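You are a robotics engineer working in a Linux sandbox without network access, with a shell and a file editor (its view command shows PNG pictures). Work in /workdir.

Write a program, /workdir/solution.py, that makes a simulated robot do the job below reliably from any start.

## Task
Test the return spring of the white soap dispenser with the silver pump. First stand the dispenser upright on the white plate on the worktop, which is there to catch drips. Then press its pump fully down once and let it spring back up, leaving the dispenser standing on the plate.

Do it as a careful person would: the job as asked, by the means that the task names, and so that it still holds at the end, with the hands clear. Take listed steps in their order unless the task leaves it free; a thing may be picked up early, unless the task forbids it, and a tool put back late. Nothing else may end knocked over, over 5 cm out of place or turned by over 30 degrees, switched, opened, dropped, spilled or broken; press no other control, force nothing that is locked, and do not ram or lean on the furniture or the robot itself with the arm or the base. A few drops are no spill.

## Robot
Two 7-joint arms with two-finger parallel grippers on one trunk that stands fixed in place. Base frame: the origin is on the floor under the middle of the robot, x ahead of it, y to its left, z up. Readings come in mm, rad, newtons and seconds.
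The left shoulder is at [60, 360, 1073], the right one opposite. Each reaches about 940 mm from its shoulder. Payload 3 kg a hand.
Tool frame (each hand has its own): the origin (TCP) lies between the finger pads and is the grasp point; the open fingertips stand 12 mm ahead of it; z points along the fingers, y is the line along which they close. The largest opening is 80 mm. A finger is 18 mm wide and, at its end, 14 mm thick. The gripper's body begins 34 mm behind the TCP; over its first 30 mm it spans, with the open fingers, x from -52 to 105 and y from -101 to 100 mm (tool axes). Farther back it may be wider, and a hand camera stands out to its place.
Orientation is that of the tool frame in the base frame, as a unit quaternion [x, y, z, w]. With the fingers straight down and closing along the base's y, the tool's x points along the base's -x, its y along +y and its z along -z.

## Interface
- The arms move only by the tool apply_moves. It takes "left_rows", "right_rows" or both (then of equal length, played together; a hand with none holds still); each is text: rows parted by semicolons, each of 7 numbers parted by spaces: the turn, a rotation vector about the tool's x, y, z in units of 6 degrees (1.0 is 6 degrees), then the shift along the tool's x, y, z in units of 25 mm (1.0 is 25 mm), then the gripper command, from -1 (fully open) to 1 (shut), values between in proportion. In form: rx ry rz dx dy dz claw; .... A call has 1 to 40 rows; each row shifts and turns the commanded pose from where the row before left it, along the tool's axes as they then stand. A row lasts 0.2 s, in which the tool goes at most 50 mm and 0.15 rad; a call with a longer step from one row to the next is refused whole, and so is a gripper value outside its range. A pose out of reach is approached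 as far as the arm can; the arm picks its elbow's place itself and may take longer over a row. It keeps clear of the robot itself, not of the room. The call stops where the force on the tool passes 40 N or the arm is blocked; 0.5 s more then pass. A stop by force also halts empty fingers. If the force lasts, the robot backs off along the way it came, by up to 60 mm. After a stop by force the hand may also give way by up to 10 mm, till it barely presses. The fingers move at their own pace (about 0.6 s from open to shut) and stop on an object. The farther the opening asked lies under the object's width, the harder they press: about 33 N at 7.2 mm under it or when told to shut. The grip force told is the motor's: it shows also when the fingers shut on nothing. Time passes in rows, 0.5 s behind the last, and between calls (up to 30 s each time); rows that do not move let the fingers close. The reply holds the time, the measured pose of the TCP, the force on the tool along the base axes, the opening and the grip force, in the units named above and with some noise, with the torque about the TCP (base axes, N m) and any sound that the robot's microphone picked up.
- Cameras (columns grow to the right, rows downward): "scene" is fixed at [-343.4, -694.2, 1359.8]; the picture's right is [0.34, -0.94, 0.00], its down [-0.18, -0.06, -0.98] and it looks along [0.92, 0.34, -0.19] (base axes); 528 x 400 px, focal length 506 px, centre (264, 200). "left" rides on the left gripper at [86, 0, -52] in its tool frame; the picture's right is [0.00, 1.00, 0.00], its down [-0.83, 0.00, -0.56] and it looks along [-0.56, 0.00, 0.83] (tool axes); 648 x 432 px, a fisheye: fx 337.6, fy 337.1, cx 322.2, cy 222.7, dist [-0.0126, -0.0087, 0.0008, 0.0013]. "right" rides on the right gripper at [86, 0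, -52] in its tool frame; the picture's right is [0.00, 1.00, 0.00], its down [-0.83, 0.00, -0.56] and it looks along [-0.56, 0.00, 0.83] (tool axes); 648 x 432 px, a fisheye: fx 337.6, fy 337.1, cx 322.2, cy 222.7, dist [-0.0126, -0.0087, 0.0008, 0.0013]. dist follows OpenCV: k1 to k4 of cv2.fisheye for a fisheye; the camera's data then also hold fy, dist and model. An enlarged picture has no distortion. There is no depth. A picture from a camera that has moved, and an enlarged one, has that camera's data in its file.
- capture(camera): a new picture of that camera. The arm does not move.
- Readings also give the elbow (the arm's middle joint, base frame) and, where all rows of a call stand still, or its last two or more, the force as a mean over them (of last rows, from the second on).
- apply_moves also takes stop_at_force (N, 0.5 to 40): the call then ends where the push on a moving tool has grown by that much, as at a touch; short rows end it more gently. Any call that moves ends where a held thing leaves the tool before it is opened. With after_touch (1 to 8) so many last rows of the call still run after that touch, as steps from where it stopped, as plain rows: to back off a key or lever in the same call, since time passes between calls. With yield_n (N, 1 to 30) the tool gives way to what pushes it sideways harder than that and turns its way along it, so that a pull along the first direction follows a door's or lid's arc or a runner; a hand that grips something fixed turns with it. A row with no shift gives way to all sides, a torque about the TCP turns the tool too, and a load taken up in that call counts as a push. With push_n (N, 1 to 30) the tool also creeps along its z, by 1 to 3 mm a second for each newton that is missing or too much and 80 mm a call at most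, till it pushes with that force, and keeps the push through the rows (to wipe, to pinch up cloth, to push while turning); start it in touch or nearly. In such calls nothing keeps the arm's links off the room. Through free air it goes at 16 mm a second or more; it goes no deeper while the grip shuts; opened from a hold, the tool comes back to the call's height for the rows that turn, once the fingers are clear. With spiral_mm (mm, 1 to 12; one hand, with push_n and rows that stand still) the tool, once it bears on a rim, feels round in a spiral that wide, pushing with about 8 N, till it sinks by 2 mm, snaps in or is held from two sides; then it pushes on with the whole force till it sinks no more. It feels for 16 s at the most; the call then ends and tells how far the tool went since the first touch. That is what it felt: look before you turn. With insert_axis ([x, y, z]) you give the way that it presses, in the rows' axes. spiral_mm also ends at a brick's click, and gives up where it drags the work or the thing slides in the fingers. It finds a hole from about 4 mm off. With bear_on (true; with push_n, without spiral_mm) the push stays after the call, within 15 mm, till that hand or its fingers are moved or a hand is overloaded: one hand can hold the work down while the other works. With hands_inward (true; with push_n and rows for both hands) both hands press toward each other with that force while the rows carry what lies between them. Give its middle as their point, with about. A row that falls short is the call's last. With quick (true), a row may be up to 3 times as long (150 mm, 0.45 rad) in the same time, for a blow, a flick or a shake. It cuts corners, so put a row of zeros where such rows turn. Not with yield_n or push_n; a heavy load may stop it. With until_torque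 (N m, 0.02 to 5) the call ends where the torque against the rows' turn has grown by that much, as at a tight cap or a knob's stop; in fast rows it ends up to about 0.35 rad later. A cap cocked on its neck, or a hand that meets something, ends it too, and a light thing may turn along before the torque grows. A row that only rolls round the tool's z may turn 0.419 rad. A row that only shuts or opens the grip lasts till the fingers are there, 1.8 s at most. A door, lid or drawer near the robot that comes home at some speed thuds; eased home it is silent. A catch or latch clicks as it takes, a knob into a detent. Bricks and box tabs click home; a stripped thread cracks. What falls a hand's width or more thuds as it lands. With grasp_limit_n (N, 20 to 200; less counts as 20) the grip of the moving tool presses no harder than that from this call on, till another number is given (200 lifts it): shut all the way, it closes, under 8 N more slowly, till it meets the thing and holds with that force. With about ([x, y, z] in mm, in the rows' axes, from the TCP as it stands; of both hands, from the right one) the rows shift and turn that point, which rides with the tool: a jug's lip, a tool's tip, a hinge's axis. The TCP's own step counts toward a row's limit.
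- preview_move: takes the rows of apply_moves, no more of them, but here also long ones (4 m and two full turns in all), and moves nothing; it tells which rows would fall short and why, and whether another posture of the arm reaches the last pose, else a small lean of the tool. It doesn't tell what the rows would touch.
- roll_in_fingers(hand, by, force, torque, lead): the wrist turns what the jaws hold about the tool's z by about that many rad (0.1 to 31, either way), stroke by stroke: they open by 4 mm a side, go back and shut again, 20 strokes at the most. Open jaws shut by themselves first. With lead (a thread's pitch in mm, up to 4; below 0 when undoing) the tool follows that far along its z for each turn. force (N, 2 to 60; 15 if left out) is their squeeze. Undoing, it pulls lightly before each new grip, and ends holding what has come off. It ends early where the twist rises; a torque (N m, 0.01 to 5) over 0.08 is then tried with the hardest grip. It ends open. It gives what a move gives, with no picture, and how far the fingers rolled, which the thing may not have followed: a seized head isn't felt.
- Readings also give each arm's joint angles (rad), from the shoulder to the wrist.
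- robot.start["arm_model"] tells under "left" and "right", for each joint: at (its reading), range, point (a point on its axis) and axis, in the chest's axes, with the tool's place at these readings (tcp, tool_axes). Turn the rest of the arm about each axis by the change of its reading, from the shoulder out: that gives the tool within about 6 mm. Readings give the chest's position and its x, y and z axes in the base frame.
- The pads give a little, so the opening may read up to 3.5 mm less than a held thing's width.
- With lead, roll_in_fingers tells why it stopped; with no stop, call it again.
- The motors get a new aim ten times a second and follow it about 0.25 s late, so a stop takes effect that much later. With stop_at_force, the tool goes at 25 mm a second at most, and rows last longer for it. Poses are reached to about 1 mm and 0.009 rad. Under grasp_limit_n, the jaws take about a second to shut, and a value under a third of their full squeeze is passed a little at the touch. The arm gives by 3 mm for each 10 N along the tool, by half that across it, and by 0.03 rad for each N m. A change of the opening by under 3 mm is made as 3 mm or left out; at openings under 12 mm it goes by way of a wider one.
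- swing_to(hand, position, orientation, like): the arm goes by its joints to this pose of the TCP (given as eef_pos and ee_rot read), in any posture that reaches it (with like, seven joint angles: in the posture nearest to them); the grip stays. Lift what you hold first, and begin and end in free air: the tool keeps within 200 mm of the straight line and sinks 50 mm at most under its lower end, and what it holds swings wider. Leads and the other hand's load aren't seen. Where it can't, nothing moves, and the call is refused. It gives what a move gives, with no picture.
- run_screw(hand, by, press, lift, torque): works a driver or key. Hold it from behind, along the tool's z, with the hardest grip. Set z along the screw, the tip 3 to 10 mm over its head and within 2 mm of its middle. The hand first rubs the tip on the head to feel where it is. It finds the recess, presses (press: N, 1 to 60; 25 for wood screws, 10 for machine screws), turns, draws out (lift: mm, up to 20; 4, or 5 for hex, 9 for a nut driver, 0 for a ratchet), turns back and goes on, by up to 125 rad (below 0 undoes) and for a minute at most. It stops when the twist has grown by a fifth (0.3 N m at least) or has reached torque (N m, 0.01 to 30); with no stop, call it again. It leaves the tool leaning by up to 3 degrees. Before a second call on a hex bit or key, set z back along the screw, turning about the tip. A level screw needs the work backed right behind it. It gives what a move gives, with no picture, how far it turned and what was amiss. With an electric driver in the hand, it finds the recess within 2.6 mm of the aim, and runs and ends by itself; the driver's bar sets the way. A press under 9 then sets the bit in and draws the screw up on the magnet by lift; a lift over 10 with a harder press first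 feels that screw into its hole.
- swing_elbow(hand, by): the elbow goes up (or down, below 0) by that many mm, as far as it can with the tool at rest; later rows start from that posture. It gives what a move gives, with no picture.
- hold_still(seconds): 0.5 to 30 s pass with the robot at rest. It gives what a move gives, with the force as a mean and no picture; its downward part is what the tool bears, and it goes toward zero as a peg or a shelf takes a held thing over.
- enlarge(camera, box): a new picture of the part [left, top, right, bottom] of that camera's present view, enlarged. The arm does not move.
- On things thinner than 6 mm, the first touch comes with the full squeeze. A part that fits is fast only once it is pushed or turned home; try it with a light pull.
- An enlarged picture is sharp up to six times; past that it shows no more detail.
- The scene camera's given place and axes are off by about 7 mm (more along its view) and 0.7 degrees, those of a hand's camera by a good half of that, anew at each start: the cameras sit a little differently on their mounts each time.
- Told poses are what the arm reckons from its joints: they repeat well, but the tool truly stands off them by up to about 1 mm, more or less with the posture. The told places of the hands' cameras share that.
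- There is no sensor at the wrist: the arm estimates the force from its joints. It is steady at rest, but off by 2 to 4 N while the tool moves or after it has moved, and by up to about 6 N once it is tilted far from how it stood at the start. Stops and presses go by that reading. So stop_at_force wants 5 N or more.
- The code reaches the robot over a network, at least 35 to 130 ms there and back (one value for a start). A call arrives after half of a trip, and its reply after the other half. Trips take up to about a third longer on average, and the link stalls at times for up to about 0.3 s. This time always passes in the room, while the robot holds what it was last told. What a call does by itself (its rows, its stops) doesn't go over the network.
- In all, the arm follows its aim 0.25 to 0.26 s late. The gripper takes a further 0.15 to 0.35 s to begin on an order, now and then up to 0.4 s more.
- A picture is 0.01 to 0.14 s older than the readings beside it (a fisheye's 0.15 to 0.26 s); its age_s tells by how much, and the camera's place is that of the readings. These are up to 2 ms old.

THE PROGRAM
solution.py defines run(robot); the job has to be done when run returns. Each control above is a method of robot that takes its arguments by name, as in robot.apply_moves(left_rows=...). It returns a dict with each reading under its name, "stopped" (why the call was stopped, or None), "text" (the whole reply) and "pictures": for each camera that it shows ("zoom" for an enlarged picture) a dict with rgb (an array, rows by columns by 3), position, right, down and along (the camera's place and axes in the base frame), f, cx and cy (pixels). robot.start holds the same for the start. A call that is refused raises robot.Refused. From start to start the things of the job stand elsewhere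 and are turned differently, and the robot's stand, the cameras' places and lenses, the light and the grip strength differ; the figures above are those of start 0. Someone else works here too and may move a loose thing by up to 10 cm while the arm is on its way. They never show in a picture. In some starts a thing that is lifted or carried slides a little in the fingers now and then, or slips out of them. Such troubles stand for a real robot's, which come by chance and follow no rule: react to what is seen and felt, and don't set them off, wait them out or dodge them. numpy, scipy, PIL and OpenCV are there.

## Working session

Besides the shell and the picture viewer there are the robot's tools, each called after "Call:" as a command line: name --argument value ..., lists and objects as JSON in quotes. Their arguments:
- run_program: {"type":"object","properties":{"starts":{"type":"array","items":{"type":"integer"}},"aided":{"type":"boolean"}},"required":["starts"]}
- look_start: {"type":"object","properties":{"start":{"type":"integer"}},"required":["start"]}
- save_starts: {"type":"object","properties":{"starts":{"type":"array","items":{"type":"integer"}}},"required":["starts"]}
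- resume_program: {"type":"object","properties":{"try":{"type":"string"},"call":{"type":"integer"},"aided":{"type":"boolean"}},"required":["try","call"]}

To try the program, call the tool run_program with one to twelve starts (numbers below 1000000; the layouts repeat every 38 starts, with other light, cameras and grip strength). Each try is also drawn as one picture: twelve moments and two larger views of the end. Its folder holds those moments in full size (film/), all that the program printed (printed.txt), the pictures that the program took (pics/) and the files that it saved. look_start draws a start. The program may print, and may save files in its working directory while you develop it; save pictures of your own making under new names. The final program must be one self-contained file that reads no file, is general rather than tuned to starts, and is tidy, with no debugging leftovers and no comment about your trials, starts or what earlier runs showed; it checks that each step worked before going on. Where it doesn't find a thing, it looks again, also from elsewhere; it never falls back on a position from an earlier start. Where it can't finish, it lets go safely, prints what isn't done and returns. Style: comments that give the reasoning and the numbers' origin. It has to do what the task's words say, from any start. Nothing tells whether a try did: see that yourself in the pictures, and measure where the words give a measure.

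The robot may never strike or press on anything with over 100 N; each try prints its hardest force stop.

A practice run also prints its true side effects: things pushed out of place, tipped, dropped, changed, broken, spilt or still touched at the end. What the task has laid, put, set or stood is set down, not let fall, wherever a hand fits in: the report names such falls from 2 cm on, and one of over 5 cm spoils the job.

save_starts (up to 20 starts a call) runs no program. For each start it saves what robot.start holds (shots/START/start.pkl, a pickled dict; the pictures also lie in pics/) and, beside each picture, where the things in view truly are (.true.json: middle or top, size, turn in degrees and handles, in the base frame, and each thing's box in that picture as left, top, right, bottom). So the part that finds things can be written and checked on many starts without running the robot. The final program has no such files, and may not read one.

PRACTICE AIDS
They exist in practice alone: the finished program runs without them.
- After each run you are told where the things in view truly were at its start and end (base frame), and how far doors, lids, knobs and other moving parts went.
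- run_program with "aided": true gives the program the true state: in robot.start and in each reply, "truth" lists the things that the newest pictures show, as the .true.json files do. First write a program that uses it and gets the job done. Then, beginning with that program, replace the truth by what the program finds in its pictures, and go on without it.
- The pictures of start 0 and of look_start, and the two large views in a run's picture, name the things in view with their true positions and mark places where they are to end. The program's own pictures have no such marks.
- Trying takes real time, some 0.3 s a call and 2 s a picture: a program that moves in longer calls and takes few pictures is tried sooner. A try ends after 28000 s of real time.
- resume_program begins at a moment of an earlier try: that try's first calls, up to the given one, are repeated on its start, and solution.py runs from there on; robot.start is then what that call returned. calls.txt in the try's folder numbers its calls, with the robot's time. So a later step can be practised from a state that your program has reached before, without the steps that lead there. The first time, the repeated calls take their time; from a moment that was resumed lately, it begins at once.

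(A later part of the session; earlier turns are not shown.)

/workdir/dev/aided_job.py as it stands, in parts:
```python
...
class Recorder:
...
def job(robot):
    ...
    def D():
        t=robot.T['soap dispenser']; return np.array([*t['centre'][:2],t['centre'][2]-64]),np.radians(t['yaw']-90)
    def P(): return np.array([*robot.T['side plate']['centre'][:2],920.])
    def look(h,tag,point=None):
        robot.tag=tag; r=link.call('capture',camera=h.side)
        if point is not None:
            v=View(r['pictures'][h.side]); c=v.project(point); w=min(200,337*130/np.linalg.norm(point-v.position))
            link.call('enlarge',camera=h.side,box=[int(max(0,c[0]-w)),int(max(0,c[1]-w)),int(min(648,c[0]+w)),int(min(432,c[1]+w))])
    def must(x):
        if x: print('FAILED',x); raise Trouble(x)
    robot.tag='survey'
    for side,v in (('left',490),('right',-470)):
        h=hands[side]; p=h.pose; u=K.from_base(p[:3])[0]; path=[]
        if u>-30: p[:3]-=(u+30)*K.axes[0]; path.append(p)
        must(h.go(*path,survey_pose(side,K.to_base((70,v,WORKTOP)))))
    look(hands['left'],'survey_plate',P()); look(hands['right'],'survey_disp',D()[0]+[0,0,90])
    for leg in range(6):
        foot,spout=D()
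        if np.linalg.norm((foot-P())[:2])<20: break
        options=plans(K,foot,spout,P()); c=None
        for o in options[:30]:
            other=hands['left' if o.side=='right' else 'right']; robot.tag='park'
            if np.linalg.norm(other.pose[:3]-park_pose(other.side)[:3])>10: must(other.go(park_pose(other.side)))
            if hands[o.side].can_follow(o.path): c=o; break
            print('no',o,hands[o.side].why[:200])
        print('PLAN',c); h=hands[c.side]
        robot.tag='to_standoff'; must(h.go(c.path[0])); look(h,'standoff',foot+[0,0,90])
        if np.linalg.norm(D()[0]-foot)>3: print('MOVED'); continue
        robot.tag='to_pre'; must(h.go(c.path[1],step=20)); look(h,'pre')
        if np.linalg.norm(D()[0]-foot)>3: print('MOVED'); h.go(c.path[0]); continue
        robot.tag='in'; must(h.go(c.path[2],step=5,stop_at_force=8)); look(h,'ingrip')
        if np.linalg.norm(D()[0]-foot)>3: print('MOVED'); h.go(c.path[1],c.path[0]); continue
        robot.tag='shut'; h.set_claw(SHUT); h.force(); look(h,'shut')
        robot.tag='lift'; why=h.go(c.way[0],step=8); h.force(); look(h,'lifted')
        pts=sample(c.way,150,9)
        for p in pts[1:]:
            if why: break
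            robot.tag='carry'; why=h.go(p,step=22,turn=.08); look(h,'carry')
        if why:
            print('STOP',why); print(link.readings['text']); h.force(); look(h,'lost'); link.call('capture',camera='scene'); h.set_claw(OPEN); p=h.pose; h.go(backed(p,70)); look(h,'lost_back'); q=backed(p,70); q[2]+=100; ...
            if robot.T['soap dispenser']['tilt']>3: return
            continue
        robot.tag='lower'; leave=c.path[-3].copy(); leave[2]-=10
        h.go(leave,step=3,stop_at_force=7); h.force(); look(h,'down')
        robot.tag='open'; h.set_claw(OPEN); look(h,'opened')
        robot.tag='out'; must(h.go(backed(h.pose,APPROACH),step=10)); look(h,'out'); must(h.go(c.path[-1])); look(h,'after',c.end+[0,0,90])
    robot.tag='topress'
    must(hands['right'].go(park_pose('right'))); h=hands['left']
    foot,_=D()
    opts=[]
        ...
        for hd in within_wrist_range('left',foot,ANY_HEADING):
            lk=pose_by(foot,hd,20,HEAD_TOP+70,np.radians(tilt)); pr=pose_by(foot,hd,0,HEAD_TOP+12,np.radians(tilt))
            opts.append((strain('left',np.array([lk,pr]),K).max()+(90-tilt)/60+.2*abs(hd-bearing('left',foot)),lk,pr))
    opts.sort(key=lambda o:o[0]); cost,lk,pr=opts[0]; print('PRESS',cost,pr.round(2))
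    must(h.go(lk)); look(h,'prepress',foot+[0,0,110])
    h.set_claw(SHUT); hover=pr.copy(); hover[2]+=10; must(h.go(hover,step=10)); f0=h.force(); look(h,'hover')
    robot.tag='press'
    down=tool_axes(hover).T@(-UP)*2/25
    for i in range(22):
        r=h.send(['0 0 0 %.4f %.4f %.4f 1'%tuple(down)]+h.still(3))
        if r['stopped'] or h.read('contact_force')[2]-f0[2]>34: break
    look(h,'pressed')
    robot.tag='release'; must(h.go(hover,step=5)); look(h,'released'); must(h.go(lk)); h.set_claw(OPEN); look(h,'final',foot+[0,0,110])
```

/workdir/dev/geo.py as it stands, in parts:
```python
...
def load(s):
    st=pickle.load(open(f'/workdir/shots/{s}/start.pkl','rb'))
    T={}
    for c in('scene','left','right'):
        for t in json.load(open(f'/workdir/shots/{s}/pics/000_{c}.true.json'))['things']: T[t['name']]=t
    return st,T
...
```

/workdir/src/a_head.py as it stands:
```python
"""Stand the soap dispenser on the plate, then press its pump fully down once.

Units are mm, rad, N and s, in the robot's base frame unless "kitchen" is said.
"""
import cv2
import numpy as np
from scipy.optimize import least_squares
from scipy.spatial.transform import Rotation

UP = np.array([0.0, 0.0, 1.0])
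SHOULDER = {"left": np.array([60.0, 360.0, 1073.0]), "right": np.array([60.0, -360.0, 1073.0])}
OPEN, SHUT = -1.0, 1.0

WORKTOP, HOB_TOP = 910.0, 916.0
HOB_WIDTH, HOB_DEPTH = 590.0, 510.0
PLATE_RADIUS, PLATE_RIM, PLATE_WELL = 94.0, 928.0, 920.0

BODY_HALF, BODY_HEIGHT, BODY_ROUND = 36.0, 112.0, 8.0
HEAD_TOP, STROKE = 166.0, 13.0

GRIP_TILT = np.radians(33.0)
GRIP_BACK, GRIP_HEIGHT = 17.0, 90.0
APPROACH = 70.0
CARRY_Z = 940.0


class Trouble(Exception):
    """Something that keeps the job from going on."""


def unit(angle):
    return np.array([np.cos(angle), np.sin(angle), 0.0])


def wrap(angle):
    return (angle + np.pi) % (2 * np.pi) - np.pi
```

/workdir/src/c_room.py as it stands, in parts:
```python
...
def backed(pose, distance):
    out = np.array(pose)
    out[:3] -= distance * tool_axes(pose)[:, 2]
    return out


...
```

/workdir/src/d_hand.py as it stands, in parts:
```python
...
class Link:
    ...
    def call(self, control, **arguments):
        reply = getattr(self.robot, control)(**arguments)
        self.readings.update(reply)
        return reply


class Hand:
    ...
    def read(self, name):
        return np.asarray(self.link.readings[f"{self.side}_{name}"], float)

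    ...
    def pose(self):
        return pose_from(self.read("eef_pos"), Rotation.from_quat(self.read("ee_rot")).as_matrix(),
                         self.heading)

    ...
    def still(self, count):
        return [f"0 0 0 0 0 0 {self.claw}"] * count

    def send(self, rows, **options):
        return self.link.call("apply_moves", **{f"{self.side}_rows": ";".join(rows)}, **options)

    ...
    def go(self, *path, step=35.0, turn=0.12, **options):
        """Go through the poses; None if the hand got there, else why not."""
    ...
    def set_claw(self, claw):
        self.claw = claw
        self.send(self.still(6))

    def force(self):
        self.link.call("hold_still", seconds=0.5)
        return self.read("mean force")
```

```bash
cd /workdir; cut -c1-210 runs/006_start2/printed.txt | head -48; python3 -c "
import pickle,numpy as np
from PIL import Image
L=pickle.load(open('runs/006_start1/log.pkl','rb'))
L=[l for l in L if l['tag'] in('standoff','pre','shut','lifted','carry','lost','lost_up')]
im=Image.new('RGB',(486*4,324*3))
for i,l in enumerate(L[:12]):
    p=list(l['pictures'].values())[0]; im.paste(Image.fromarray(p['rgb']).resize((486,324)),(486*(i%4),324*(i//4))); print(l['tag'],end=' ')
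im.save('pics/t.png')"
```

```text
1 survey 3.5 l [180.4, 623.4, 1249.7] F [-0.3, 0.1, 0.5] gap 80.1 0.0 el [-109, 264, 1335] | D [767.0, 47.0, 974.0] 73.0 0 P [206.0, 774.0, 919.0] pump -0.0  
2 survey 5.9 r [678.2, -53.5, 1250.4] F [-0.4, 0.5, -0.3] gap 80.1 0.0 el [285, -252, 1284] | D [767.0, 47.0, 974.0] 73.0 0 P [206.0, 774.0, 919.0] pump -0.0  
7 park 10.3 r [326.4, -407.5, 1271.2] F [0.7, 0.9, 0.9] gap 80.1 0.0 el [-128, -399, 1337] | D [767.0, 47.0, 974.0] 73.0 0 P [206.0, 774.0, 919.0] pump -0.0  
PLAN left [767.  47. 910.] -17 -> [206. 774. 920.] 120 cost 0.34
9 to_standoff 15.8 l [685.1, 72.1, 1121.6] F [-1.2, -1.5, 0.5] gap 80.1 0.0 el [196, 327, 1368] | D [767.0, 47.0, 974.0] 73.0 0 P [206.0, 774.0, 919.0] pump -0.0  
12 to_pre 18.4 l [694.8, 69.7, 1038.8] F [-1.5, -0.9, -0.3] gap 80.1 0.0 el [244, 337, 1342] | D [767.0, 47.0, 974.0] 73.0 0 P [206.0, 774.0, 919.0] pump -0.0  
14 in 22.4 l [750.7, 52.0, 1000.1] F [-1.5, -3.0, -0.2] gap 80.1 0.0 el [298, 332, 1294] | D [767.0, 47.0, 974.0] 73.0 0 P [206.0, 774.0, 919.0] pump -0.0  
16 shut 24.7 l [750.6, 52.2, 1000.1] F [-2.4, -2.2, -0.2] gap 71.9 36.3 el [298, 332, 1294] | D [767.0, 47.0, 974.0] 73.0 0 P [206.0, 774.0, 919.0] pump -0.0  
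17 shut 25.7 l [750.6, 52.2, 1000.1] F [-2.7, -2.1, -0.7] gap 71.9 36.6 el [298, 332, 1294] | D [767.0, 47.0, 974.0] 73.0 0 P [206.0, 774.0, 919.0] pump -0.0  
19 lift 27.6 l [751.3, 51.3, 1029.8] F [-2.3, -2.5, -5.2] gap 71.9 36.9 el [287, 331, 1306] | D [768.0, 47.0, 1004.0] 73.0 0 P [206.0, 774.0, 919.0] pump -0.0  
20 lift 28.6 l [751.3, 51.3, 1029.7] F [-2.3, -2.6, -5.2] gap 71.9 37.1 el [287, 331, 1306] | D [768.0, 47.0, 1004.0] 73.0 0 P [206.0, 774.0, 919.0] pump -0.0  
22 carry 30.6 l [773.3, 140.4, 1029.5] F [-1.4, -1.8, -4.8] gap 71.9 37.0 el [276, 347, 1318] | D [791.0, 139.0, 1004.0] 86.0 0 P [206.0, 774.0, 919.0] pump -0.0  
24 carry 32.6 l [796.3, 228.4, 1029.5] F [-1.5, -0.8, -5.1] gap 71.9 37.1 el [273, 362, 1321] | D [813.0, 231.0, 1003.0] 99.0 0 P [206.0, 774.0, 919.0] pump -0.0  
26 carry 34.9 l [710.7, 311.9, 1029.8] F [-2.1, -0.9, -2.6] gap 71.9 36.8 el [200, 360, 1368] | D [726.0, 320.0, 1004.0] 116.0 0 P [206.0, 774.0, 919.0] pump -0.0  
28 carry 37.5 l [624.8, 397.4, 1030.3] F [-1.4, 1.1, -4.0] gap 71.9 36.7 el [140, 476, 1367] | D [638.0, 409.0, 1004.0] 133.0 0 P [206.0, 774.0, 919.0] pump -0.0  
30 carry 39.7 l [540.2, 480.9, 1030.6] F [-0.7, 1.0, -3.2] gap 71.9 36.7 el [83, 585, 1309] | D [549.0, 496.0, 1005.0] 150.0 0 P [206.0, 774.0, 919.0] pump -0.0  
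32 carry 42.0 l [454.9, 566.7, 1030.5] F [-1.8, 0.6, -3.7] gap 71.9 37.4 el [13, 638, 1237] | D [459.0, 584.0, 1005.0] 167.0 0 P [206.0, 774.0, 919.0] pump -0.0  
34 carry 44.0 l [373.6, 629.7, 1030.1] F [-0.5, -0.4, -1.6] gap 71.9 37.1 el [-57, 641, 1193] | D [373.0, 647.0, 1004.0] -178.0 0 P [206.0, 774.0, 919.0] pump -0.0  
36 carry 46.0 l [295.1, 694.9, 1029.9] F [-0.1, 1.2, -3.1] gap 71.9 37.0 el [-123, 609, 1180] | D [290.0, 712.0, 1004.0] -164.0 0 P [206.0, 774.0, 919.0] pump -0.0  
38 carry 48.0 l [214.3, 759.6, 1029.6] F [-2.1, 0.9, -3.1] gap 71.9 37.3 el [-170, 571, 1169] | D [206.0, 774.0, 1003.0] -150.0 0 P [206.0, 774.0, 919.0] pump -0.0  
40 lower 50.6 l [214.1, 759.9, 1007.0] F [-2.1, 1.2, -2.0] gap 71.9 37.3 el [-170, 574, 1163] | D [205.0, 775.0, 981.0] -150.0 0 P [206.0, 774.0, 919.0] pump -0.0 stopped in row 10 (left hand): the force on the
41 lower 51.7 l [214.6, 759.3, 1006.9] F [-2.2, 0.7, -3.2] gap 71.9 37.0 el [-170, 574, 1163] | D [206.0, 774.0, 981.0] -150.0 0 P [206.0, 774.0, 919.0] pump -0.0  
43 open 53.9 l [214.6, 759.3, 1006.9] F [-2.4, 0.8, 0.9] gap 80.1 0.1 el [-170, 574, 1163] | D [206.0, 774.0, 981.0] -150.0 0 P [206.0, 774.0, 919.0] pump -0.0  
45 out 56.5 l [243.0, 707.8, 1044.9] F [-1.6, 0.3, 1.8] gap 80.1 0.1 el [-117, 634, 1096] | D [206.0, 774.0, 981.0] -150.0 0 P [206.0, 774.0, 919.0] pump -0.0  
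47 out 58.7 l [249.0, 700.7, 1135.6] F [-1.8, 1.0, 1.1] gap 80.1 0.1 el [-129, 617, 1144] | D [206.0, 774.0, 981.0] -150.0 0 P [206.0, 774.0, 919.0] pump -0.0  
50 topress 60.0 r [326.0, -406.7, 1270.3] F [-0.4, 0.0, 0.9] gap 80.1 0.1 el [-128, -398, 1337] | D [206.0, 774.0, 981.0] -150.0 0 P [206.0, 774.0, 919.0] pump -0.0  
PRESS 0.2654481019911402 [ 206.    774.   1095.      1.31    1.31    0.  ]
51 topress 62.4 l [201.0, 754.5, 1153.6] F [-0.2, 0.1, 1.9] gap 80.1 0.0 el [-199, 551, 1126] | D [206.0, 774.0, 981.0] -150.0 0 P [206.0, 774.0, 919.0] pump -0.0  
54 prepress 65.3 l [201.1, 754.5, 1153.6] F [-0.2, 0.1, 1.8] gap 0.0 28.7 el [-199, 551, 1126] | D [206.0, 774.0, 981.0] -150.0 0 P [206.0, 774.0, 919.0] pump -0.0  
55 prepress 67.5 l [206.3, 773.4, 1104.6] F [-0.5, -0.3, 0.6] gap 0.0 27.9 el [-208, 541, 1119] | D [206.0, 774.0, 981.0] -150.0 0 P [206.0, 774.0, 919.0] pump -0.0  
56 prepress 68.5 l [206.4, 773.4, 1104.7] F [-0.6, -0.4, 0.7] gap 0.0 28.4 el [-208, 542, 1119] | D [206.0, 774.0, 981.0] -150.0 0 P [206.0, 774.0, 919.0] pump -0.0  
58 press 70.0 l [206.4, 773.4, 1103.1] F [0.7, -1.0, 1.1] gap 0.0 28.2 el [-208, 542, 1118] | D [206.0, 774.0, 981.0] -150.0 0 P [206.0, 774.0, 919.0] pump -0.0  
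59 press 71.3 l [206.6, 773.6, 1101.1] F [-1.4, -0.1, 0.8] gap 0.0 28.4 el [-208, 541, 1117] | D [206.0, 774.0, 981.0] -150.0 0 P [206.0, 774.0, 919.0] pump -0.0  
60 press 72.7 l [206.5, 773.4, 1099.0] F [-1.0, 0.1, 1.6] gap 0.0 28.6 el [-208, 541, 1116] | D [206.0, 774.0, 981.0] -150.0 0 P [206.0, 774.0, 919.0] pump -0.0  
61 press 74.0 l [206.6, 773.6, 1097.1] F [-0.4, -0.5, 0.8] gap 0.0 29.2 el [-209, 541, 1115] | D [206.0, 774.0, 981.0] -150.0 0 P [206.0, 774.0, 919.0] pump -0.0  
62 press 75.4 l [206.4, 773.4, 1095.7] F [-1.4, -0.4, 3.3] gap 0.0 28.5 el [-209, 540, 1115] | D [206.0, 774.0, 981.0] -150.0 0 P [206.0, 774.0, 919.0] pump 1.2  
63 press 76.8 l [206.4, 773.6, 1094.8] F [-1.0, 0.1, 5.4] gap 0.0 29.2 el [-209, 540, 1114] | D [206.0, 774.0, 981.0] -150.0 0 P [206.0, 774.0, 919.0] pump 2.2  
64 press 78.1 l [206.5, 773.3, 1092.8] F [-3.0, 0.6, 7.0] gap 0.0 29.5 el [-211, 535, 1121] | D [206.0, 774.0, 981.0] -150.0 0 P [206.0, 774.0, 919.0] pump 3.9  
65 press 79.5 l [206.5, 773.4, 1091.7] F [-1.3, 0.7, 8.6] gap 0.0 28.3 el [-212, 535, 1121] | D [206.0, 774.0, 981.0] -150.0 0 P [206.0, 774.0, 919.0] pump 5.0  
66 press 80.8 l [206.5, 773.3, 1090.3] F [-0.7, -0.4, 9.8] gap 0.0 28.8 el [-212, 535, 1120] | D [206.0, 774.0, 981.0] -150.0 0 P [206.0, 774.0, 919.0] pump 6.2  
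67 press 82.2 l [206.5, 773.5, 1089.7] F [-0.9, 0.7, 10.5] gap 0.0 28.6 el [-212, 534, 1119] | D [206.0, 774.0, 981.0] -150.0 0 P [206.0, 774.0, 919.0] pump 7.2  
68 press 83.6 l [206.4, 773.4, 1087.8] F [-1.9, 0.4, 13.1] gap 0.0 28.3 el [-213, 534, 1119] | D [206.0, 774.0, 981.0] -150.0 0 P [206.0, 774.0, 919.0] pump 8.8  
69 press 84.9 l [206.5, 773.4, 1086.6] F [-2.1, 0.6, 14.6] gap 0.0 28.8 el [-213, 534, 1118] | D [206.0, 774.0, 981.0] -150.0 0 P [206.0, 774.0, 919.0] pump 10.1  
70 press 86.3 l [206.4, 773.5, 1085.6] F [-1.7, 2.0, 15.9] gap 0.0 29.2 el [-213, 534, 1118] | D [206.0, 774.0, 981.0] -150.0 0 P [206.0, 774.0, 919.0] pump 11.0  
71 press 87.6 l [206.5, 773.5, 1084.4] F [-0.7, 1.6, 17.6] gap 0.0 28.9 el [-213, 533, 1117] | D [206.0, 774.0, 981.0] -150.0 0 P [206.0, 774.0, 919.0] pump 12.2  
72 press 89.0 l [206.4, 773.4, 1083.5] F [-0.5, 2.0, 20.6] gap 0.0 28.4 el [-214, 533, 1117] | D [206.0, 774.0, 981.0] -150.0 0 P [206.0, 774.0, 919.0] pump 13.0  
73 press 90.4 l [206.4, 773.4, 1083.4] F [-0.3, 2.3, 25.0] gap 0.0 28.7 el [-214, 533, 1116] | D [206.0, 774.0, 981.0] -150.0 0 P [206.0, 774.0, 919.0] pump 13.0  
74 press 91.7 l [206.4, 773.4, 1083.4] F [0.3, 0.2, 29.6] gap 0.0 28.5 el [-214, 533, 1116] | D [206.0, 774.0, 981.0] -150.0 0 P [206.0, 774.0, 919.0] pump 13.0  
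standoff standoff pre shut lifted carry carry lost lost lost_up 
```

View /workdir/pics/t.png

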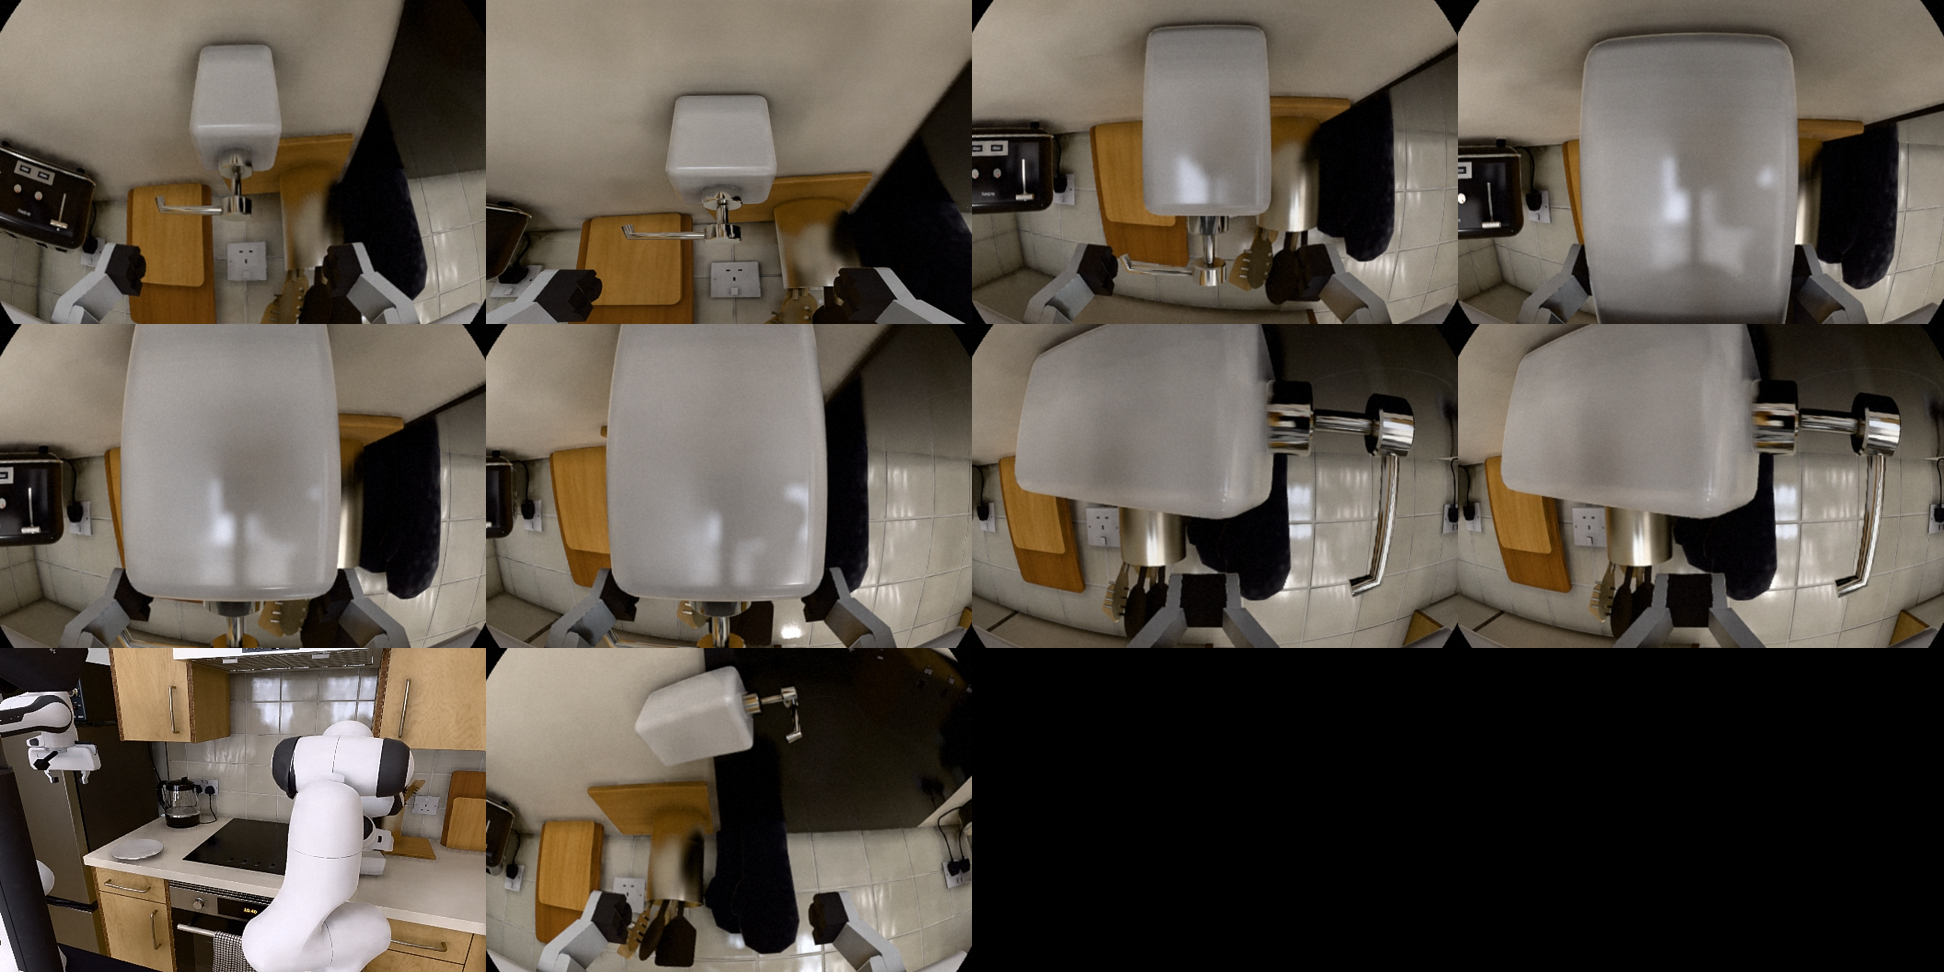

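```bash
cd /workdir; python3 - <<'E'
s=open('dev/aided_job.py').read()
s=s.replace("import pickle\n","import pickle,builtins\nLOG=open('log.txt','w')\ndef print(*a): builtins.print(*a,file=LOG,flush=True)\n")
s=s.replace("""        robot.tag='lift'; why=h.go(c.way[0],step=8); h.force(); look(h,'lifted')
""","""        def slid(): return h.pose[2]-GRIP_HEIGHT-D()[0][2]
        robot.tag='lift'; why=h.go(c.way[0],step=8); h.force(); look(h,'lifted')
        if slid()>8: why='slid'
""")
s=s.replace("""why=h.go(p,step=22,turn=.08); look(h,'carry')
""","""why=h.go(p,step=22,turn=.08); look(h,'carry')
            if slid()>8: why=why or 'slid'
""")
s=s.replace("""        if why:
            print('STOP',why); print(link.readings['text']); h.force(); look(h,'lost'); link.call('capture',camera='scene'); h.set_claw(OPEN); p=h.pose; h.go(backed(p,70)); look(h,'lost_back'); q=backed(p,70); q[2]+=100; q[4]=1.1; h.go(q); look(h,'lost_up')
""","""        if why:
            print('STOP',why); h.force(); look(h,'lost')
            if why=='slid':
                p=h.pose; p[2]-=40; h.go(p,step=3,stop_at_force=7)
            h.set_claw(OPEN); p=h.pose; h.go(backed(p,70)); look(h,'lost_back'); q=backed(p,70); q[2]+=100; q[4]=1.1; h.go(q); look(h,'lost_up')
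""")
s=s.replace("""    for i in range(22):
        r=h.send(['0 0 0 %.4f %.4f %.4f 1'%tuple(down)]+h.still(3))
        if r['stopped'] or h.read('contact_force')[2]-f0[2]>34: break
    look(h,'pressed')
    robot.tag='release'; must(h.go(hover,step=5));""","""    zs=[]
    for i in range(25):
        r=h.send(['0 0 0 %.4f %.4f %.4f 1'%tuple(down)]+h.still(2)); zs.append(h.pose[2])
        if r['stopped'] or h.read('contact_force')[2]-f0[2]>34 or (i>3 and zs[-3]-zs[-1]<.4): break
    look(h,'pressed')
    robot.tag='release'; h.send(['0 0 0 %.4f %.4f %.4f 1'%tuple(-down)]*(i+1)+h.still(2));""")
s=s.replace("for leg in range(6)","for leg in range(7)")
open('dev/aided_job.py','w').write(s)
E
sed -i 's/94.0, 928.0, 920.0/94.0, 928.0, 917.0/' src/a_head.py; sed -i "s/\['centre'\]\[:2\],920\.\]/['centre'][:2],917.]/" dev/aided_job.py
cat src/a_head.py src/b_eyes.py src/c_room.py src/d_hand.py src/e_plan.py dev/aided_job.py > solution.py
```

```text
(no output)
```

Call:
run_program --starts '[1,0,5,9,13,18,21,22]' --aided true

```text
start 1: the program ran to its end; ended at 48 s after 44 calls; force stops 0; side effects: none; picture: runs/007_start1/film.png
truly, at the start (base frame, mm): soap dispenser middle [665.0, -604.0, 974.0], turned -9.0 degrees; side plate middle [537.0, 362.0, 919.0], turned 171.0 degrees; soap pump middle [663.0, -616.0, 1067.0], slid to -0.0 (shut 0.0, open 13.0); front left ring key middle [560.0, 2.0, 916.0], slid to -0.0 (shut 0.0, open 2.0); front right ring key middle [560.0, -48.0, 916.0], slid to -0.0 (shut 0.0, open 2.0); back left ring key middle [560.0, -98.0, 916.0], slid to -0.0 (shut 0.0, open 2.0); back right ring key middle [560.0, -148.0, 916.0], slid to -0.0 (shut 0.0, open 2.0); hob minus key middle [560.0, -228.0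, 916.0], slid to -0.0 (shut 0.0, open 2.0); hob power key middle [560.0, -328.0, 916.0], slid to -0.0 (shut 0.0, open 2.0)
truly, at the end (base frame, mm): soap dispenser middle [580.0, 237.0, 983.0], turned 20.0 degrees; side plate middle [540.0, 363.0, 919.0], turned 169.0 degrees; soap pump middle [596.0, 195.0, 1065.0], slid to -0.0 (shut 0.0, open 13.0); front left ring key middle [560.0, 2.0, 916.0], slid to -0.0 (shut 0.0, open 2.0); front right ring key middle [560.0, -48.0, 916.0], slid to -0.0 (shut 0.0, open 2.0); oven function dial middle [442.0, 69.0, 783.0], turned to 0.0 degrees (shut 0.0, open 180.0); kettle drawer middle [657.0, 351.0, 793.0], slid to 0.0 (shut 0.0, open 404.0); back left ring key middle [560.0, -98.0, 916.0], slid to -0.0 (shut 0.0, open 2.0); back right ring key middle [560.0, -148.0, 916.0], slid to -0.0 (shut 0.0, open 2.0); kettle lid middle [900.0, 370.0, 1138.0], turned to -0.0 degrees (shut 0.0, open 80.0); glass kettle middle [904.0, 401.0, 1032.0], turned -98.0 degrees; kettle base middle [900.0, 372.0, 918.0], turned -98.0 degrees
truly, parts that move: soap pump slides from 0 (shut) to 13 (open) mm: -0 at the start, -0 to -0 on the way, -0 at the end; front left ring key slides from 0 (shut) to 2 (open) mm: -0 at the start, -0 to -0 on the way, -0 at the end; front right ring key slides from 0 (shut) to 2 (open) mm: -0 at the start, -0 to -0 on the way, -0 at the end; back left ring key slides from 0 (shut) to 2 (open) mm: -0 at the start, -0 to -0 on the way, -0 at the end; back right ring key slides from 0 (shut) to 2 (open) mm: -0 at the start, -0 to -0 on the way, -0 at the end; hob minus key slides from 0 (shut) to 2 (open) mm: -0 at the start, -0 to -0 on the way, -0 at the end; hob power key slides from 0 (shut) to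 2 (open) mm: -0 at the start, -0 to -0 on the way, -0 at the end; hob plus key slides from 0 (shut) to 2 (open) mm: -0 at the start, -0 to -0 on the way, -0 at the end

start 0: the program crashed; ended at 17 s after 14 calls; force stops 0; side effects: none; picture: runs/007_start0/film.png
truly, at the start (base frame, mm): soap dispenser middle [699.0, -719.0, 974.0], turned -97.0 degrees; side plate middle [703.0, 301.0, 919.0], turned 10.0 degrees; soap pump middle [687.0, -718.0, 1067.0], slid to -0.0 (shut 0.0, open 13.0); front left ring key middle [660.0, -48.0, 916.0], slid to -0.0 (shut 0.0, open 2.0); front right ring key middle [660.0, -98.0, 916.0], slid to -0.0 (shut 0.0, open 2.0); back left ring key middle [660.0, -148.0, 916.0], slid to -0.0 (shut 0.0, open 2.0); back right ring key middle [660.0, -198.0, 916.0], slid to -0.0 (shut 0.0, open 2.0)
truly, at the end (base frame, mm): soap dispenser middle [717.0, -771.0, 974.0], turned -99.0 degrees; side plate middle [703.0, 301.0, 919.0], turned 10.0 degrees; soap pump middle [705.0, -769.0, 1067.0], slid to -0.0 (shut 0.0, open 13.0); slotted spoon middle [1010.0, -560.0, 1071.0], turned -161.0 degrees; turner middle [1012.0, -538.0, 1073.0], turned -175.0 degrees; pasta server middle [1030.0, -594.0, 1065.0], turned -157.0 degrees; wooden spatula middle [1044.0, -596.0, 1072.0], turned -128.0 degrees; hob power key middle [660.0, -378.0, 916.0], slid to -0.0 (shut 0.0, open 2.0); cutlery drawer middle [757.0, -622.0, 793.0], slid to 0.0 (shut 0.0, open 404.0); utensil pot middle [1040.0, -562.0, 1013.0], turned -90.0 degrees; wooden spoon middle [1057.0, -574.0, 1050.0], turned -33.0 degrees; bamboo board middle [1015.0, -610.0, 917.0], turned -90.0 degrees; hob plus key middle [660.0, -318.0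, 916.0], slid to -0.0 (shut 0.0, open 2.0); hob minus key middle [660.0, -278.0, 916.0], slid to -0.0 (shut 0.0, open 2.0); spare socket switch middle [1130.0, -700.0, 1101.0], turned to 0.0 degrees (shut 0.0, open 16.0); oven mitt middle [1075.0, -387.0, 1058.0], turned -90.0 degrees
truly, parts that move: soap pump slides from 0 (shut) to 13 (open) mm: -0 at the start, -0 to -0 on the way, -0 at the end; front left ring key slides from 0 (shut) to 2 (open) mm: -0 at the start, -0 to -0 on the way, -0 at the end; front right ring key slides from 0 (shut) to 2 (open) mm: -0 at the start, -0 to -0 on the way, -0 at the end; back left ring key slides from 0 (shut) to 2 (open) mm: -0 at the start, -0 to -0 on the way, -0 at the end; back right ring key slides from 0 (shut) to 2 (open) mm: -0 at the start, -0 to -0 on the way, -0 at the end; hob power key slides from 0 (shut) to 2 (open) mm: -0 at the start, -0 to -0 on the way, -0 at the end; hob plus key slides from 0 (shut) to 2 (open) mm: -0 at the start, -0 to -0 on the way, -0 at the end; cutlery drawer slides from 0 (shut) to 404 (open) mm: 0 at the start, 0 to 0 on the way, 0 at the end
Traceback (most recent call last):
  File "solution.py", line 427, in run
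    try: job(robot)
         ~~~^^^^^^^
  File "solution.py", line 458, in job
    print('PLAN',c); h=hands[c.side]
                             ^^^^^^
AttributeError: 'NoneType' object has no attribute 'side'

start 5: the program ran to its end; ended at 100 s after 86 calls; force stops 0; side effects: none; picture: runs/007_start5/film.png
truly, at the start (base frame, mm): soap dispenser middle [834.0, -65.0, 974.0], turned 100.0 degrees; side plate middle [166.0, 701.0, 919.0], turned -36.0 degrees; soap pump middle [846.0, -63.0, 1067.0], slid to -0.0 (shut 0.0, open 13.0); front left ring key middle [465.0, 397.0, 916.0], slid to -0.0 (shut 0.0, open 2.0); front right ring key middle [501.0, 362.0, 916.0], slid to -0.0 (shut 0.0, open 2.0)
truly, at the end (base frame, mm): soap dispenser middle [166.0, 702.0, 981.0], turned -135.0 degrees; side plate middle [166.0, 701.0, 919.0], turned -36.0 degrees; soap pump middle [157.0, 710.0, 1074.0], slid to -0.0 (shut 0.0, open 13.0); kettle lid middle [445.0, 898.0, 1138.0], turned to -0.0 degrees (shut 0.0, open 80.0); kettle drawer middle [287.0, 713.0, 793.0], slid to 0.0 (shut 0.0, open 404.0); glass kettle middle [426.0, 923.0, 1032.0], turned -53.0 degrees; kettle base middle [444.0, 899.0, 918.0], turned -53.0 degrees; kettle switch middle [381.0, 984.0, 937.0], turned to -0.0 degrees (shut 0.0, open 14.0); fridge door middle [-159.0, 936.0, 1019.0], turned to 0.0 degrees (shut 0.0, open 112.0); microwave cord middle [408.0, 1054.0, 1147.0]
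truly, parts that move: soap pump slides from 0 (shut) to 13 (open) mm: -0 at the start, -0 to 13 on the way, -0 at the end; front left ring key slides from 0 (shut) to 2 (open) mm: -0 at the start, -0 to -0 on the way, -0 at the end; front right ring key slides from 0 (shut) to 2 (open) mm: -0 at the start, -0 to -0 on the way, -0 at the end; microwave start key slides from 0 (shut) to 2 (open) mm: -0 at the start, -0 to -0 on the way, -0 at the end; kettle lid turns from 0 (shut) to 80 (open) degrees: -0 at the start, -0 to -0 on the way, -0 at the end; microwave stop key slides from 0 (shut) to 2 (open) mm: -0 at the start, -0 to -0 on the way, -0 at the end; hob power key slides from 0 (shut) to 2 (open) mm: -0 at the start, -0 to -0 on the way, -0 at the end; hob plus key slides from 0 (shut) to 2 (open) mm: -0 at the start, -0 to -0 on the way, -0 at the end

start 9: the program ran to its end; ended at 102 s after 85 calls; force stops 0; side effects: none; picture: runs/007_start9/film.png
truly, at the start (base frame, mm): soap dispenser middle [886.0, 46.0, 974.0], turned 80.0 degrees; side plate middle [313.0, 614.0, 919.0], turned -166.0 degrees; soap pump middle [898.0, 44.0, 1067.0], slid to -0.0 (shut 0.0, open 13.0); front left ring key middle [465.0, 397.0, 916.0], slid to -0.0 (shut 0.0, open 2.0); front right ring key middle [501.0, 362.0, 916.0], slid to -0.0 (shut 0.0, open 2.0); back left ring key middle [536.0, 327.0, 916.0], slid to -0.0 (shut 0.0, open 2.0); back right ring key middle [571.0, 291.0, 916.0], slid to -0.0 (shut 0.0, open 2.0); hob minus key middle [628.0, 235.0, 916.0], slid to -0.0 (shut 0.0, open 2.0)
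truly, at the end (base frame, mm): soap dispenser middle [314.0, 614.0, 981.0], turned -165.0 degrees; side plate middle [313.0, 614.0, 919.0], turned -166.0 degrees; soap pump middle [311.0, 625.0, 1074.0], slid to -0.0 (shut 0.0, open 13.0); kettle lid middle [445.0, 898.0, 1138.0], turned to -0.0 degrees (shut 0.0, open 80.0); front left ring key middle [465.0, 397.0, 916.0], slid to -0.0 (shut 0.0, open 2.0); kettle drawer middle [287.0, 713.0, 793.0], slid to 0.0 (shut 0.0, open 404.0); glass kettle middle [426.0, 923.0, 1032.0], turned -53.0 degrees; front right ring key middle [501.0, 362.0, 916.0], slid to -0.0 (shut 0.0, open 2.0); kettle base middle [444.0, 899.0, 918.0], turned -53.0 degrees; back left ring key middle [536.0, 327.0, 916.0], slid to -0.0 (shut 0.0, open 2.0); oven function dial middle [335.0, 362.0, 783.0], turned to 0.0 degrees (shut 0.0, open 180.0); kettle plug middle [592.0, 923.0, 1070.0], turned -45.0 degrees
truly, parts that move: soap pump slides from 0 (shut) to 13 (open) mm: -0 at the start, -0 to 13 on the way, -0 at the end; front left ring key slides from 0 (shut) to 2 (open) mm: -0 at the start, -0 to -0 on the way, -0 at the end; front right ring key slides from 0 (shut) to 2 (open) mm: -0 at the start, -0 to -0 on the way, -0 at the end; back left ring key slides from 0 (shut) to 2 (open) mm: -0 at the start, -0 to -0 on the way, -0 at the end; back right ring key slides from 0 (shut) to 2 (open) mm: -0 at the start, -0 to -0 on the way, -0 at the end; hob minus key slides from 0 (shut) to 2 (open) mm: -0 at the start, -0 to -0 on the way, -0 at the end; kettle lid turns from 0 (shut) to 80 (open) degrees: -0 at the start, -0 to -0 on the way, -0 at the end; hob plus key slides from 0 (shut) to 2 (open) mm: -0 at the start, -0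 to -0 on the way, -0 at the end

start 13: the program crashed; ended at 90 s after 75 calls; force stops 0; side effects: none; picture: runs/007_start13/film.png
truly, at the start (base frame, mm): soap dispenser middle [612.0, -488.0, 974.0], turned -118.0 degrees; side plate middle [634.0, 456.0, 919.0], turned 88.0 degrees; soap pump middle [601.0, -482.0, 1067.0], slid to -0.0 (shut 0.0, open 13.0); front left ring key middle [560.0, 2.0, 916.0], slid to -0.0 (shut 0.0, open 2.0); front right ring key middle [560.0, -48.0, 916.0], slid to -0.0 (shut 0.0, open 2.0); turner middle [912.0, -488.0, 1073.0], turned -175.0 degrees; hob power key middle [560.0, -328.0, 916.0], slid to -0.0 (shut 0.0, open 2.0); slotted spoon middle [910.0, -509.0, 1071.0], turned -161.0 degrees; back left ring key middle [560.0, -98.0, 916.0], slid to -0.0 (shut 0.0, open 2.0); wooden spoon middle [903.0, -499.0, 1076.0], turned -93.0 degrees; hob plus key middle [560.0, -268.0, 916.0], slid to -0.0 (shut 0.0, open 2.0); spice cupboard door middle [713.0, -579.0, 1703.0], turned to 0.0 degrees (shut 0.0, open 88.0); back right ring key middle [560.0, -148.0, 916.0], slid to -0.0 (shut 0.0, open 2.0); hob minus key middle [560.0, -228.0, 916.0], slid to -0.0 (shut 0.0, open 2.0); left grease filter middle [779.0, 17.0, 1655.0], turned to 0.0 degrees (shut 0.0, open 75.0)
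truly, at the end (base frame, mm): soap dispenser middle [633.0, 455.0, 981.0], turned 45.0 degrees; side plate middle [634.0, 456.0, 919.0], turned 88.0 degrees; soap pump middle [642.0, 447.0, 1074.0], slid to -0.0 (shut 0.0, open 13.0); kettle drawer middle [657.0, 351.0, 793.0], slid to 0.0 (shut 0.0, open 404.0); kettle lid middle [900.0, 371.0, 1138.0], turned to -0.0 degrees (shut 0.0, open 80.0); glass kettle middle [904.0, 402.0, 1032.0], turned -98.0 degrees; kettle base middle [900.0, 372.0, 918.0], turned -98.0 degrees; kettle switch middle [915.0, 476.0, 937.0], turned to -0.0 degrees (shut 0.0, open 14.0); microwave cord middle [984.0, 506.0, 1147.0]; front left ring key middle [560.0, 2.0, 916.0], slid to -0.0 (shut 0.0, open 2.0); hob power key middle [560.0, -328.0, 916.0], slid to -0.0 (shut 0.0, open 2.0); fridge door middle [500.0, 824.0, 1019.0], turned to 0.0 degrees (shut 0.0, open 112.0); hob plus key middle [560.0, -268.0, 916.0], slid to -0.0 (shut 0.0, open 2.0); microwave plug middle [1021.0, 352.0, 1070.0], turned -90.0 degrees
truly, parts that move: soap pump slides from 0 (shut) to 13 (open) mm: -0 at the start, -0 to -0 on the way, -0 at the end; front left ring key slides from 0 (shut) to 2 (open) mm: -0 at the start, -0 to -0 on the way, -0 at the end; front right ring key slides from 0 (shut) to 2 (open) mm: -0 at the start, -0 to -0 on the way, -0 at the end; hob power key slides from 0 (shut) to 2 (open) mm: -0 at the start, -0 to -0 on the way, -0 at the end; back left ring key slides from 0 (shut) to 2 (open) mm: -0 at the start, -0 to -0 on the way, -0 at the end; hob plus key slides from 0 (shut) to 2 (open) mm: -0 at the start, -0 to -0 on the way, -0 at the end; spice cupboard door turns from 0 (shut) to 88 (open) degrees: 0 at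 the start, 0 to 0 on the way, 0 at the end; back right ring key slides from 0 (shut) to 2 (open) mm: -0 at the start, -0 to -0 on the way, -0 at the end
Traceback (most recent call last):
  File "solution.py", line 427, in run
    try: job(robot)
         ~~~^^^^^^^
  File "solution.py", line 484, in job
    robot.tag='out'; must(h.go(backed(h.pose,APPROACH),step=10)); look(h,'out'); must(h.go(c.path[-1])); look(h,'after',c.end+[0,0,90])
                                                                                 ~~~~^^^^^^^^^^^^^^^^^^
  File "solution.py", line 442, in must
    if x: print('FAILED',x); raise Trouble(x)
                             ^^^^^^^^^^^^^^^^
<run_path>.Trouble: fell short

start 18: the program ran to its end; ended at 124 s after 106 calls; force stops 0; side effects: none; picture: runs/007_start18/film.png
truly, at the start (base frame, mm): soap dispenser middle [617.0, -761.0, 974.0], turned -116.0 degrees; side plate middle [726.0, 325.0, 919.0], turned 147.0 degrees; soap pump middle [606.0, -756.0, 1067.0], slid to -0.0 (shut 0.0, open 13.0)
truly, at the end (base frame, mm): soap dispenser middle [726.0, 325.0, 981.0], turned 15.0 degrees; side plate middle [726.0, 325.0, 919.0], turned 147.0 degrees; soap pump middle [729.0, 313.0, 1074.0], slid to -0.0 (shut 0.0, open 13.0); kettle lid middle [1000.0, 321.0, 1138.0], turned to -0.0 degrees (shut 0.0, open 80.0); glass kettle middle [1004.0, 352.0, 1032.0], turned -98.0 degrees; kettle drawer middle [757.0, 301.0, 793.0], slid to 0.0 (shut 0.0, open 404.0); kettle base middle [1000.0, 322.0, 918.0], turned -98.0 degrees; kettle switch middle [1015.0, 426.0, 937.0], turned to -0.0 degrees (shut 0.0, open 14.0); microwave cord middle [1084.0, 456.0, 1147.0]; microwave plug middle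 [1121.0, 302.0, 1070.0], turned -90.0 degrees; left kettle socket switch middle [1131.0, 280.0, 1111.0], turned to 16.0 degrees (shut 0.0, open 16.0); right kettle socket switch middle [1131.0, 256.0, 1111.0], turned to 16.0 degrees (shut 0.0, open 16.0); kettle plug middle [1121.0, 234.0, 1070.0], turned -90.0 degrees; kettle cord middle [1087.0, 216.0, 944.0]
truly, parts that move: soap pump slides from 0 (shut) to 13 (open) mm: -0 at the start, -0 to 13 on the way, -0 at the end; hob power key slides from 0 (shut) to 2 (open) mm: -0 at the start, -0 to -0 on the way, -0 at the end; hob plus key slides from 0 (shut) to 2 (open) mm: -0 at the start, -0 to -0 on the way, -0 at the end; cutlery drawer slides from 0 (shut) to 404 (open) mm: 0 at the start, 0 to 0 on the way, 0 at the end; left browning dial turns from 0 (shut) to 180 (open) degrees: 60 at the start, 60 to 60 on the way, 60 at the end; left toaster cancel key slides from 0 (shut) to 2 (open) mm: -0 at the start, -0 to -0 on the way, -0 at the end; right browning dial turns from 0 (shut) to 180 (open) degrees: 60 at the start, 60 to 60 on the way, 60 at the end; right toaster cancel key slides from 0 (shut) to 2 (open) mm: -0 at the start, -0 to -0 on the way, -0 at the end

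start 21: the program ran to its end; ended at 96 s after 80 calls; force stops 0; side effects: none; picture: runs/007_start21/film.png
truly, at the start (base frame, mm): soap dispenser middle [664.0, -665.0, 974.0], turned -107.0 degrees; side plate middle [586.0, 316.0, 919.0], turned -174.0 degrees; soap pump middle [653.0, -661.0, 1067.0], slid to -0.0 (shut 0.0, open 13.0); hob power key middle [560.0, -378.0, 916.0], slid to -0.0 (shut 0.0, open 2.0)
truly, at the end (base frame, mm): soap dispenser middle [587.0, 317.0, 981.0], turned -105.0 degrees; side plate middle [586.0, 316.0, 919.0], turned -174.0 degrees; soap pump middle [576.0, 320.0, 1074.0], slid to -0.0 (shut 0.0, open 13.0); kettle lid middle [900.0, 321.0, 1138.0], turned to -0.0 degrees (shut 0.0, open 80.0); kettle drawer middle [657.0, 301.0, 793.0], slid to 0.0 (shut 0.0, open 404.0); glass kettle middle [904.0, 352.0, 1032.0], turned -98.0 degrees; kettle base middle [900.0, 322.0, 918.0], turned -98.0 degrees; kettle switch middle [915.0, 426.0, 937.0], turned to -0.0 degrees (shut 0.0, open 14.0); hob power key middle [560.0, -378.0, 916.0], slid to -0.0 (shut 0.0, open 2.0); hob plus key middle [560.0, -318.0, 916.0], slid to -0.0 (shut 0.0, open 2.0); front left ring key middle [560.0, -48.0, 916.0], slid to -0.0 (shut 0.0, open 2.0); microwave cord middle [984.0, 456.0, 1147.0]; hob minus key middle [560.0, -278.0, 916.0], slid to -0.0 (shut 0.0, open 2.0)
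truly, parts that move: soap pump slides from 0 (shut) to 13 (open) mm: -0 at the start, -0 to 13 on the way, -0 at the end; hob power key slides from 0 (shut) to 2 (open) mm: -0 at the start, -0 to -0 on the way, -0 at the end; hob plus key slides from 0 (shut) to 2 (open) mm: -0 at the start, -0 to -0 on the way, -0 at the end; left browning dial turns from 0 (shut) to 180 (open) degrees: 60 at the start, 60 to 60 on the way, 60 at the end; cutlery drawer slides from 0 (shut) to 404 (open) mm: 0 at the start, 0 to 0 on the way, 0 at the end; left toaster lever slides from 0 (shut) to 60 (open) mm: -0 at the start, -0 to -0 on the way, -0 at the end; spare socket switch turns from 0 (shut) to 16 (open) degrees: 0 at the start, 0 to 0 on the way, 0 at the end; hob minus key slides from 0 (shut) to 2 (open) mm: -0 at the start, -0 to -0 on the way, -0 at the end

start 22: the program crashed; ended at 43 s after 37 calls; force stops 0; side effects: none; picture: runs/007_start22/film.png
truly, at the start (base frame, mm): soap dispenser middle [725.0, -491.0, 974.0], turned 7.0 degrees; side plate middle [669.0, 447.0, 919.0], turned -164.0 degrees; soap pump middle [726.0, -503.0, 1067.0], slid to -0.0 (shut 0.0, open 13.0); front left ring key middle [560.0, 2.0, 916.0], slid to -0.0 (shut 0.0, open 2.0); front right ring key middle [560.0, -48.0, 916.0], slid to -0.0 (shut 0.0, open 2.0); back left ring key middle [560.0, -98.0, 916.0], slid to -0.0 (shut 0.0, open 2.0); back right ring key middle [560.0, -148.0, 916.0], slid to -0.0 (shut 0.0, open 2.0); spice cupboard door middle [713.0, -580.0, 1703.0], turned to 0.0 degrees (shut 0.0, open 88.0); turner middle [912.0, -488.0, 1073.0], turned -175.0 degrees; hob minus key middle [560.0, -228.0, 916.0], slid to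 -0.0 (shut 0.0, open 2.0); slotted spoon middle [910.0, -510.0, 1071.0], turned -161.0 degrees; wooden spoon middle [903.0, -499.0, 1076.0], turned -93.0 degrees; hob power key middle [560.0, -328.0, 916.0], slid to -0.0 (shut 0.0, open 2.0)
truly, at the end (base frame, mm): soap dispenser middle [660.0, -19.0, 980.0], turned 0.0 degrees; side plate middle [669.0, 447.0, 919.0], turned -164.0 degrees; soap pump middle [660.0, -31.0, 1073.0], slid to -0.0 (shut 0.0, open 13.0); front left ring key middle [560.0, 2.0, 916.0], slid to -0.0 (shut 0.0, open 2.0); front right ring key middle [560.0, -48.0, 916.0], slid to -0.0 (shut 0.0, open 2.0); back left ring key middle [560.0, -98.0, 916.0], slid to -0.0 (shut 0.0, open 2.0); back right ring key middle [560.0, -148.0, 916.0], slid to -0.0 (shut 0.0, open 2.0); hob minus key middle [560.0, -228.0, 916.0], slid to -0.0 (shut 0.0, open 2.0); hob plus key middle [560.0, -268.0, 916.0], slid to -0.0 (shut 0.0, open 2.0); oven function dial middle [442.0, 69.0, 783.0], turned to 0.0 degrees (shut 0.0, open 180.0); hob power key middle [560.0, -328.0, 916.0], slid to -0.0 (shut 0.0, open 2.0); oven temperature dial middle [442.0, -296.0, 783.0], turned to 0.0 degrees (shut 0.0, open 250.0)
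truly, parts that move: soap pump slides from 0 (shut) to 13 (open) mm: -0 at the start, -0 to -0 on the way, -0 at the end; front left ring key slides from 0 (shut) to 2 (open) mm: -0 at the start, -0 to -0 on the way, -0 at the end; front right ring key slides from 0 (shut) to 2 (open) mm: -0 at the start, -0 to -0 on the way, -0 at the end; back left ring key slides from 0 (shut) to 2 (open) mm: -0 at the start, -0 to -0 on the way, -0 at the end; back right ring key slides from 0 (shut) to 2 (open) mm: -0 at the start, -0 to -0 on the way, -0 at the end; spice cupboard door turns from 0 (shut) to 88 (open) degrees: 0 at the start, 0 to 0 on the way, 0 at the end; hob minus key slides from 0 (shut) to 2 (open) mm: -0 at the start, -0 to -0 on the way, -0 at the end; hob power key slides from 0 (shut) to 2 (open) mm: -0 at the start, -0 to -0 on the way, -0 at the end
Traceback (most recent call last):
  File "solution.py", line 427, in run
    try: job(robot)
         ~~~^^^^^^^
  File "solution.py", line 484, in job
    robot.tag='out'; must(h.go(backed(h.pose,APPROACH),step=10)); look(h,'out'); must(h.go(c.path[-1])); look(h,'after',c.end+[0,0,90])
                                                                                 ~~~~^^^^^^^^^^^^^^^^^^
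  File "solution.py", line 442, in must
    if x: print('FAILED',x); raise Trouble(x)
                             ^^^^^^^^^^^^^^^^
<run_path>.Trouble: fell short
```

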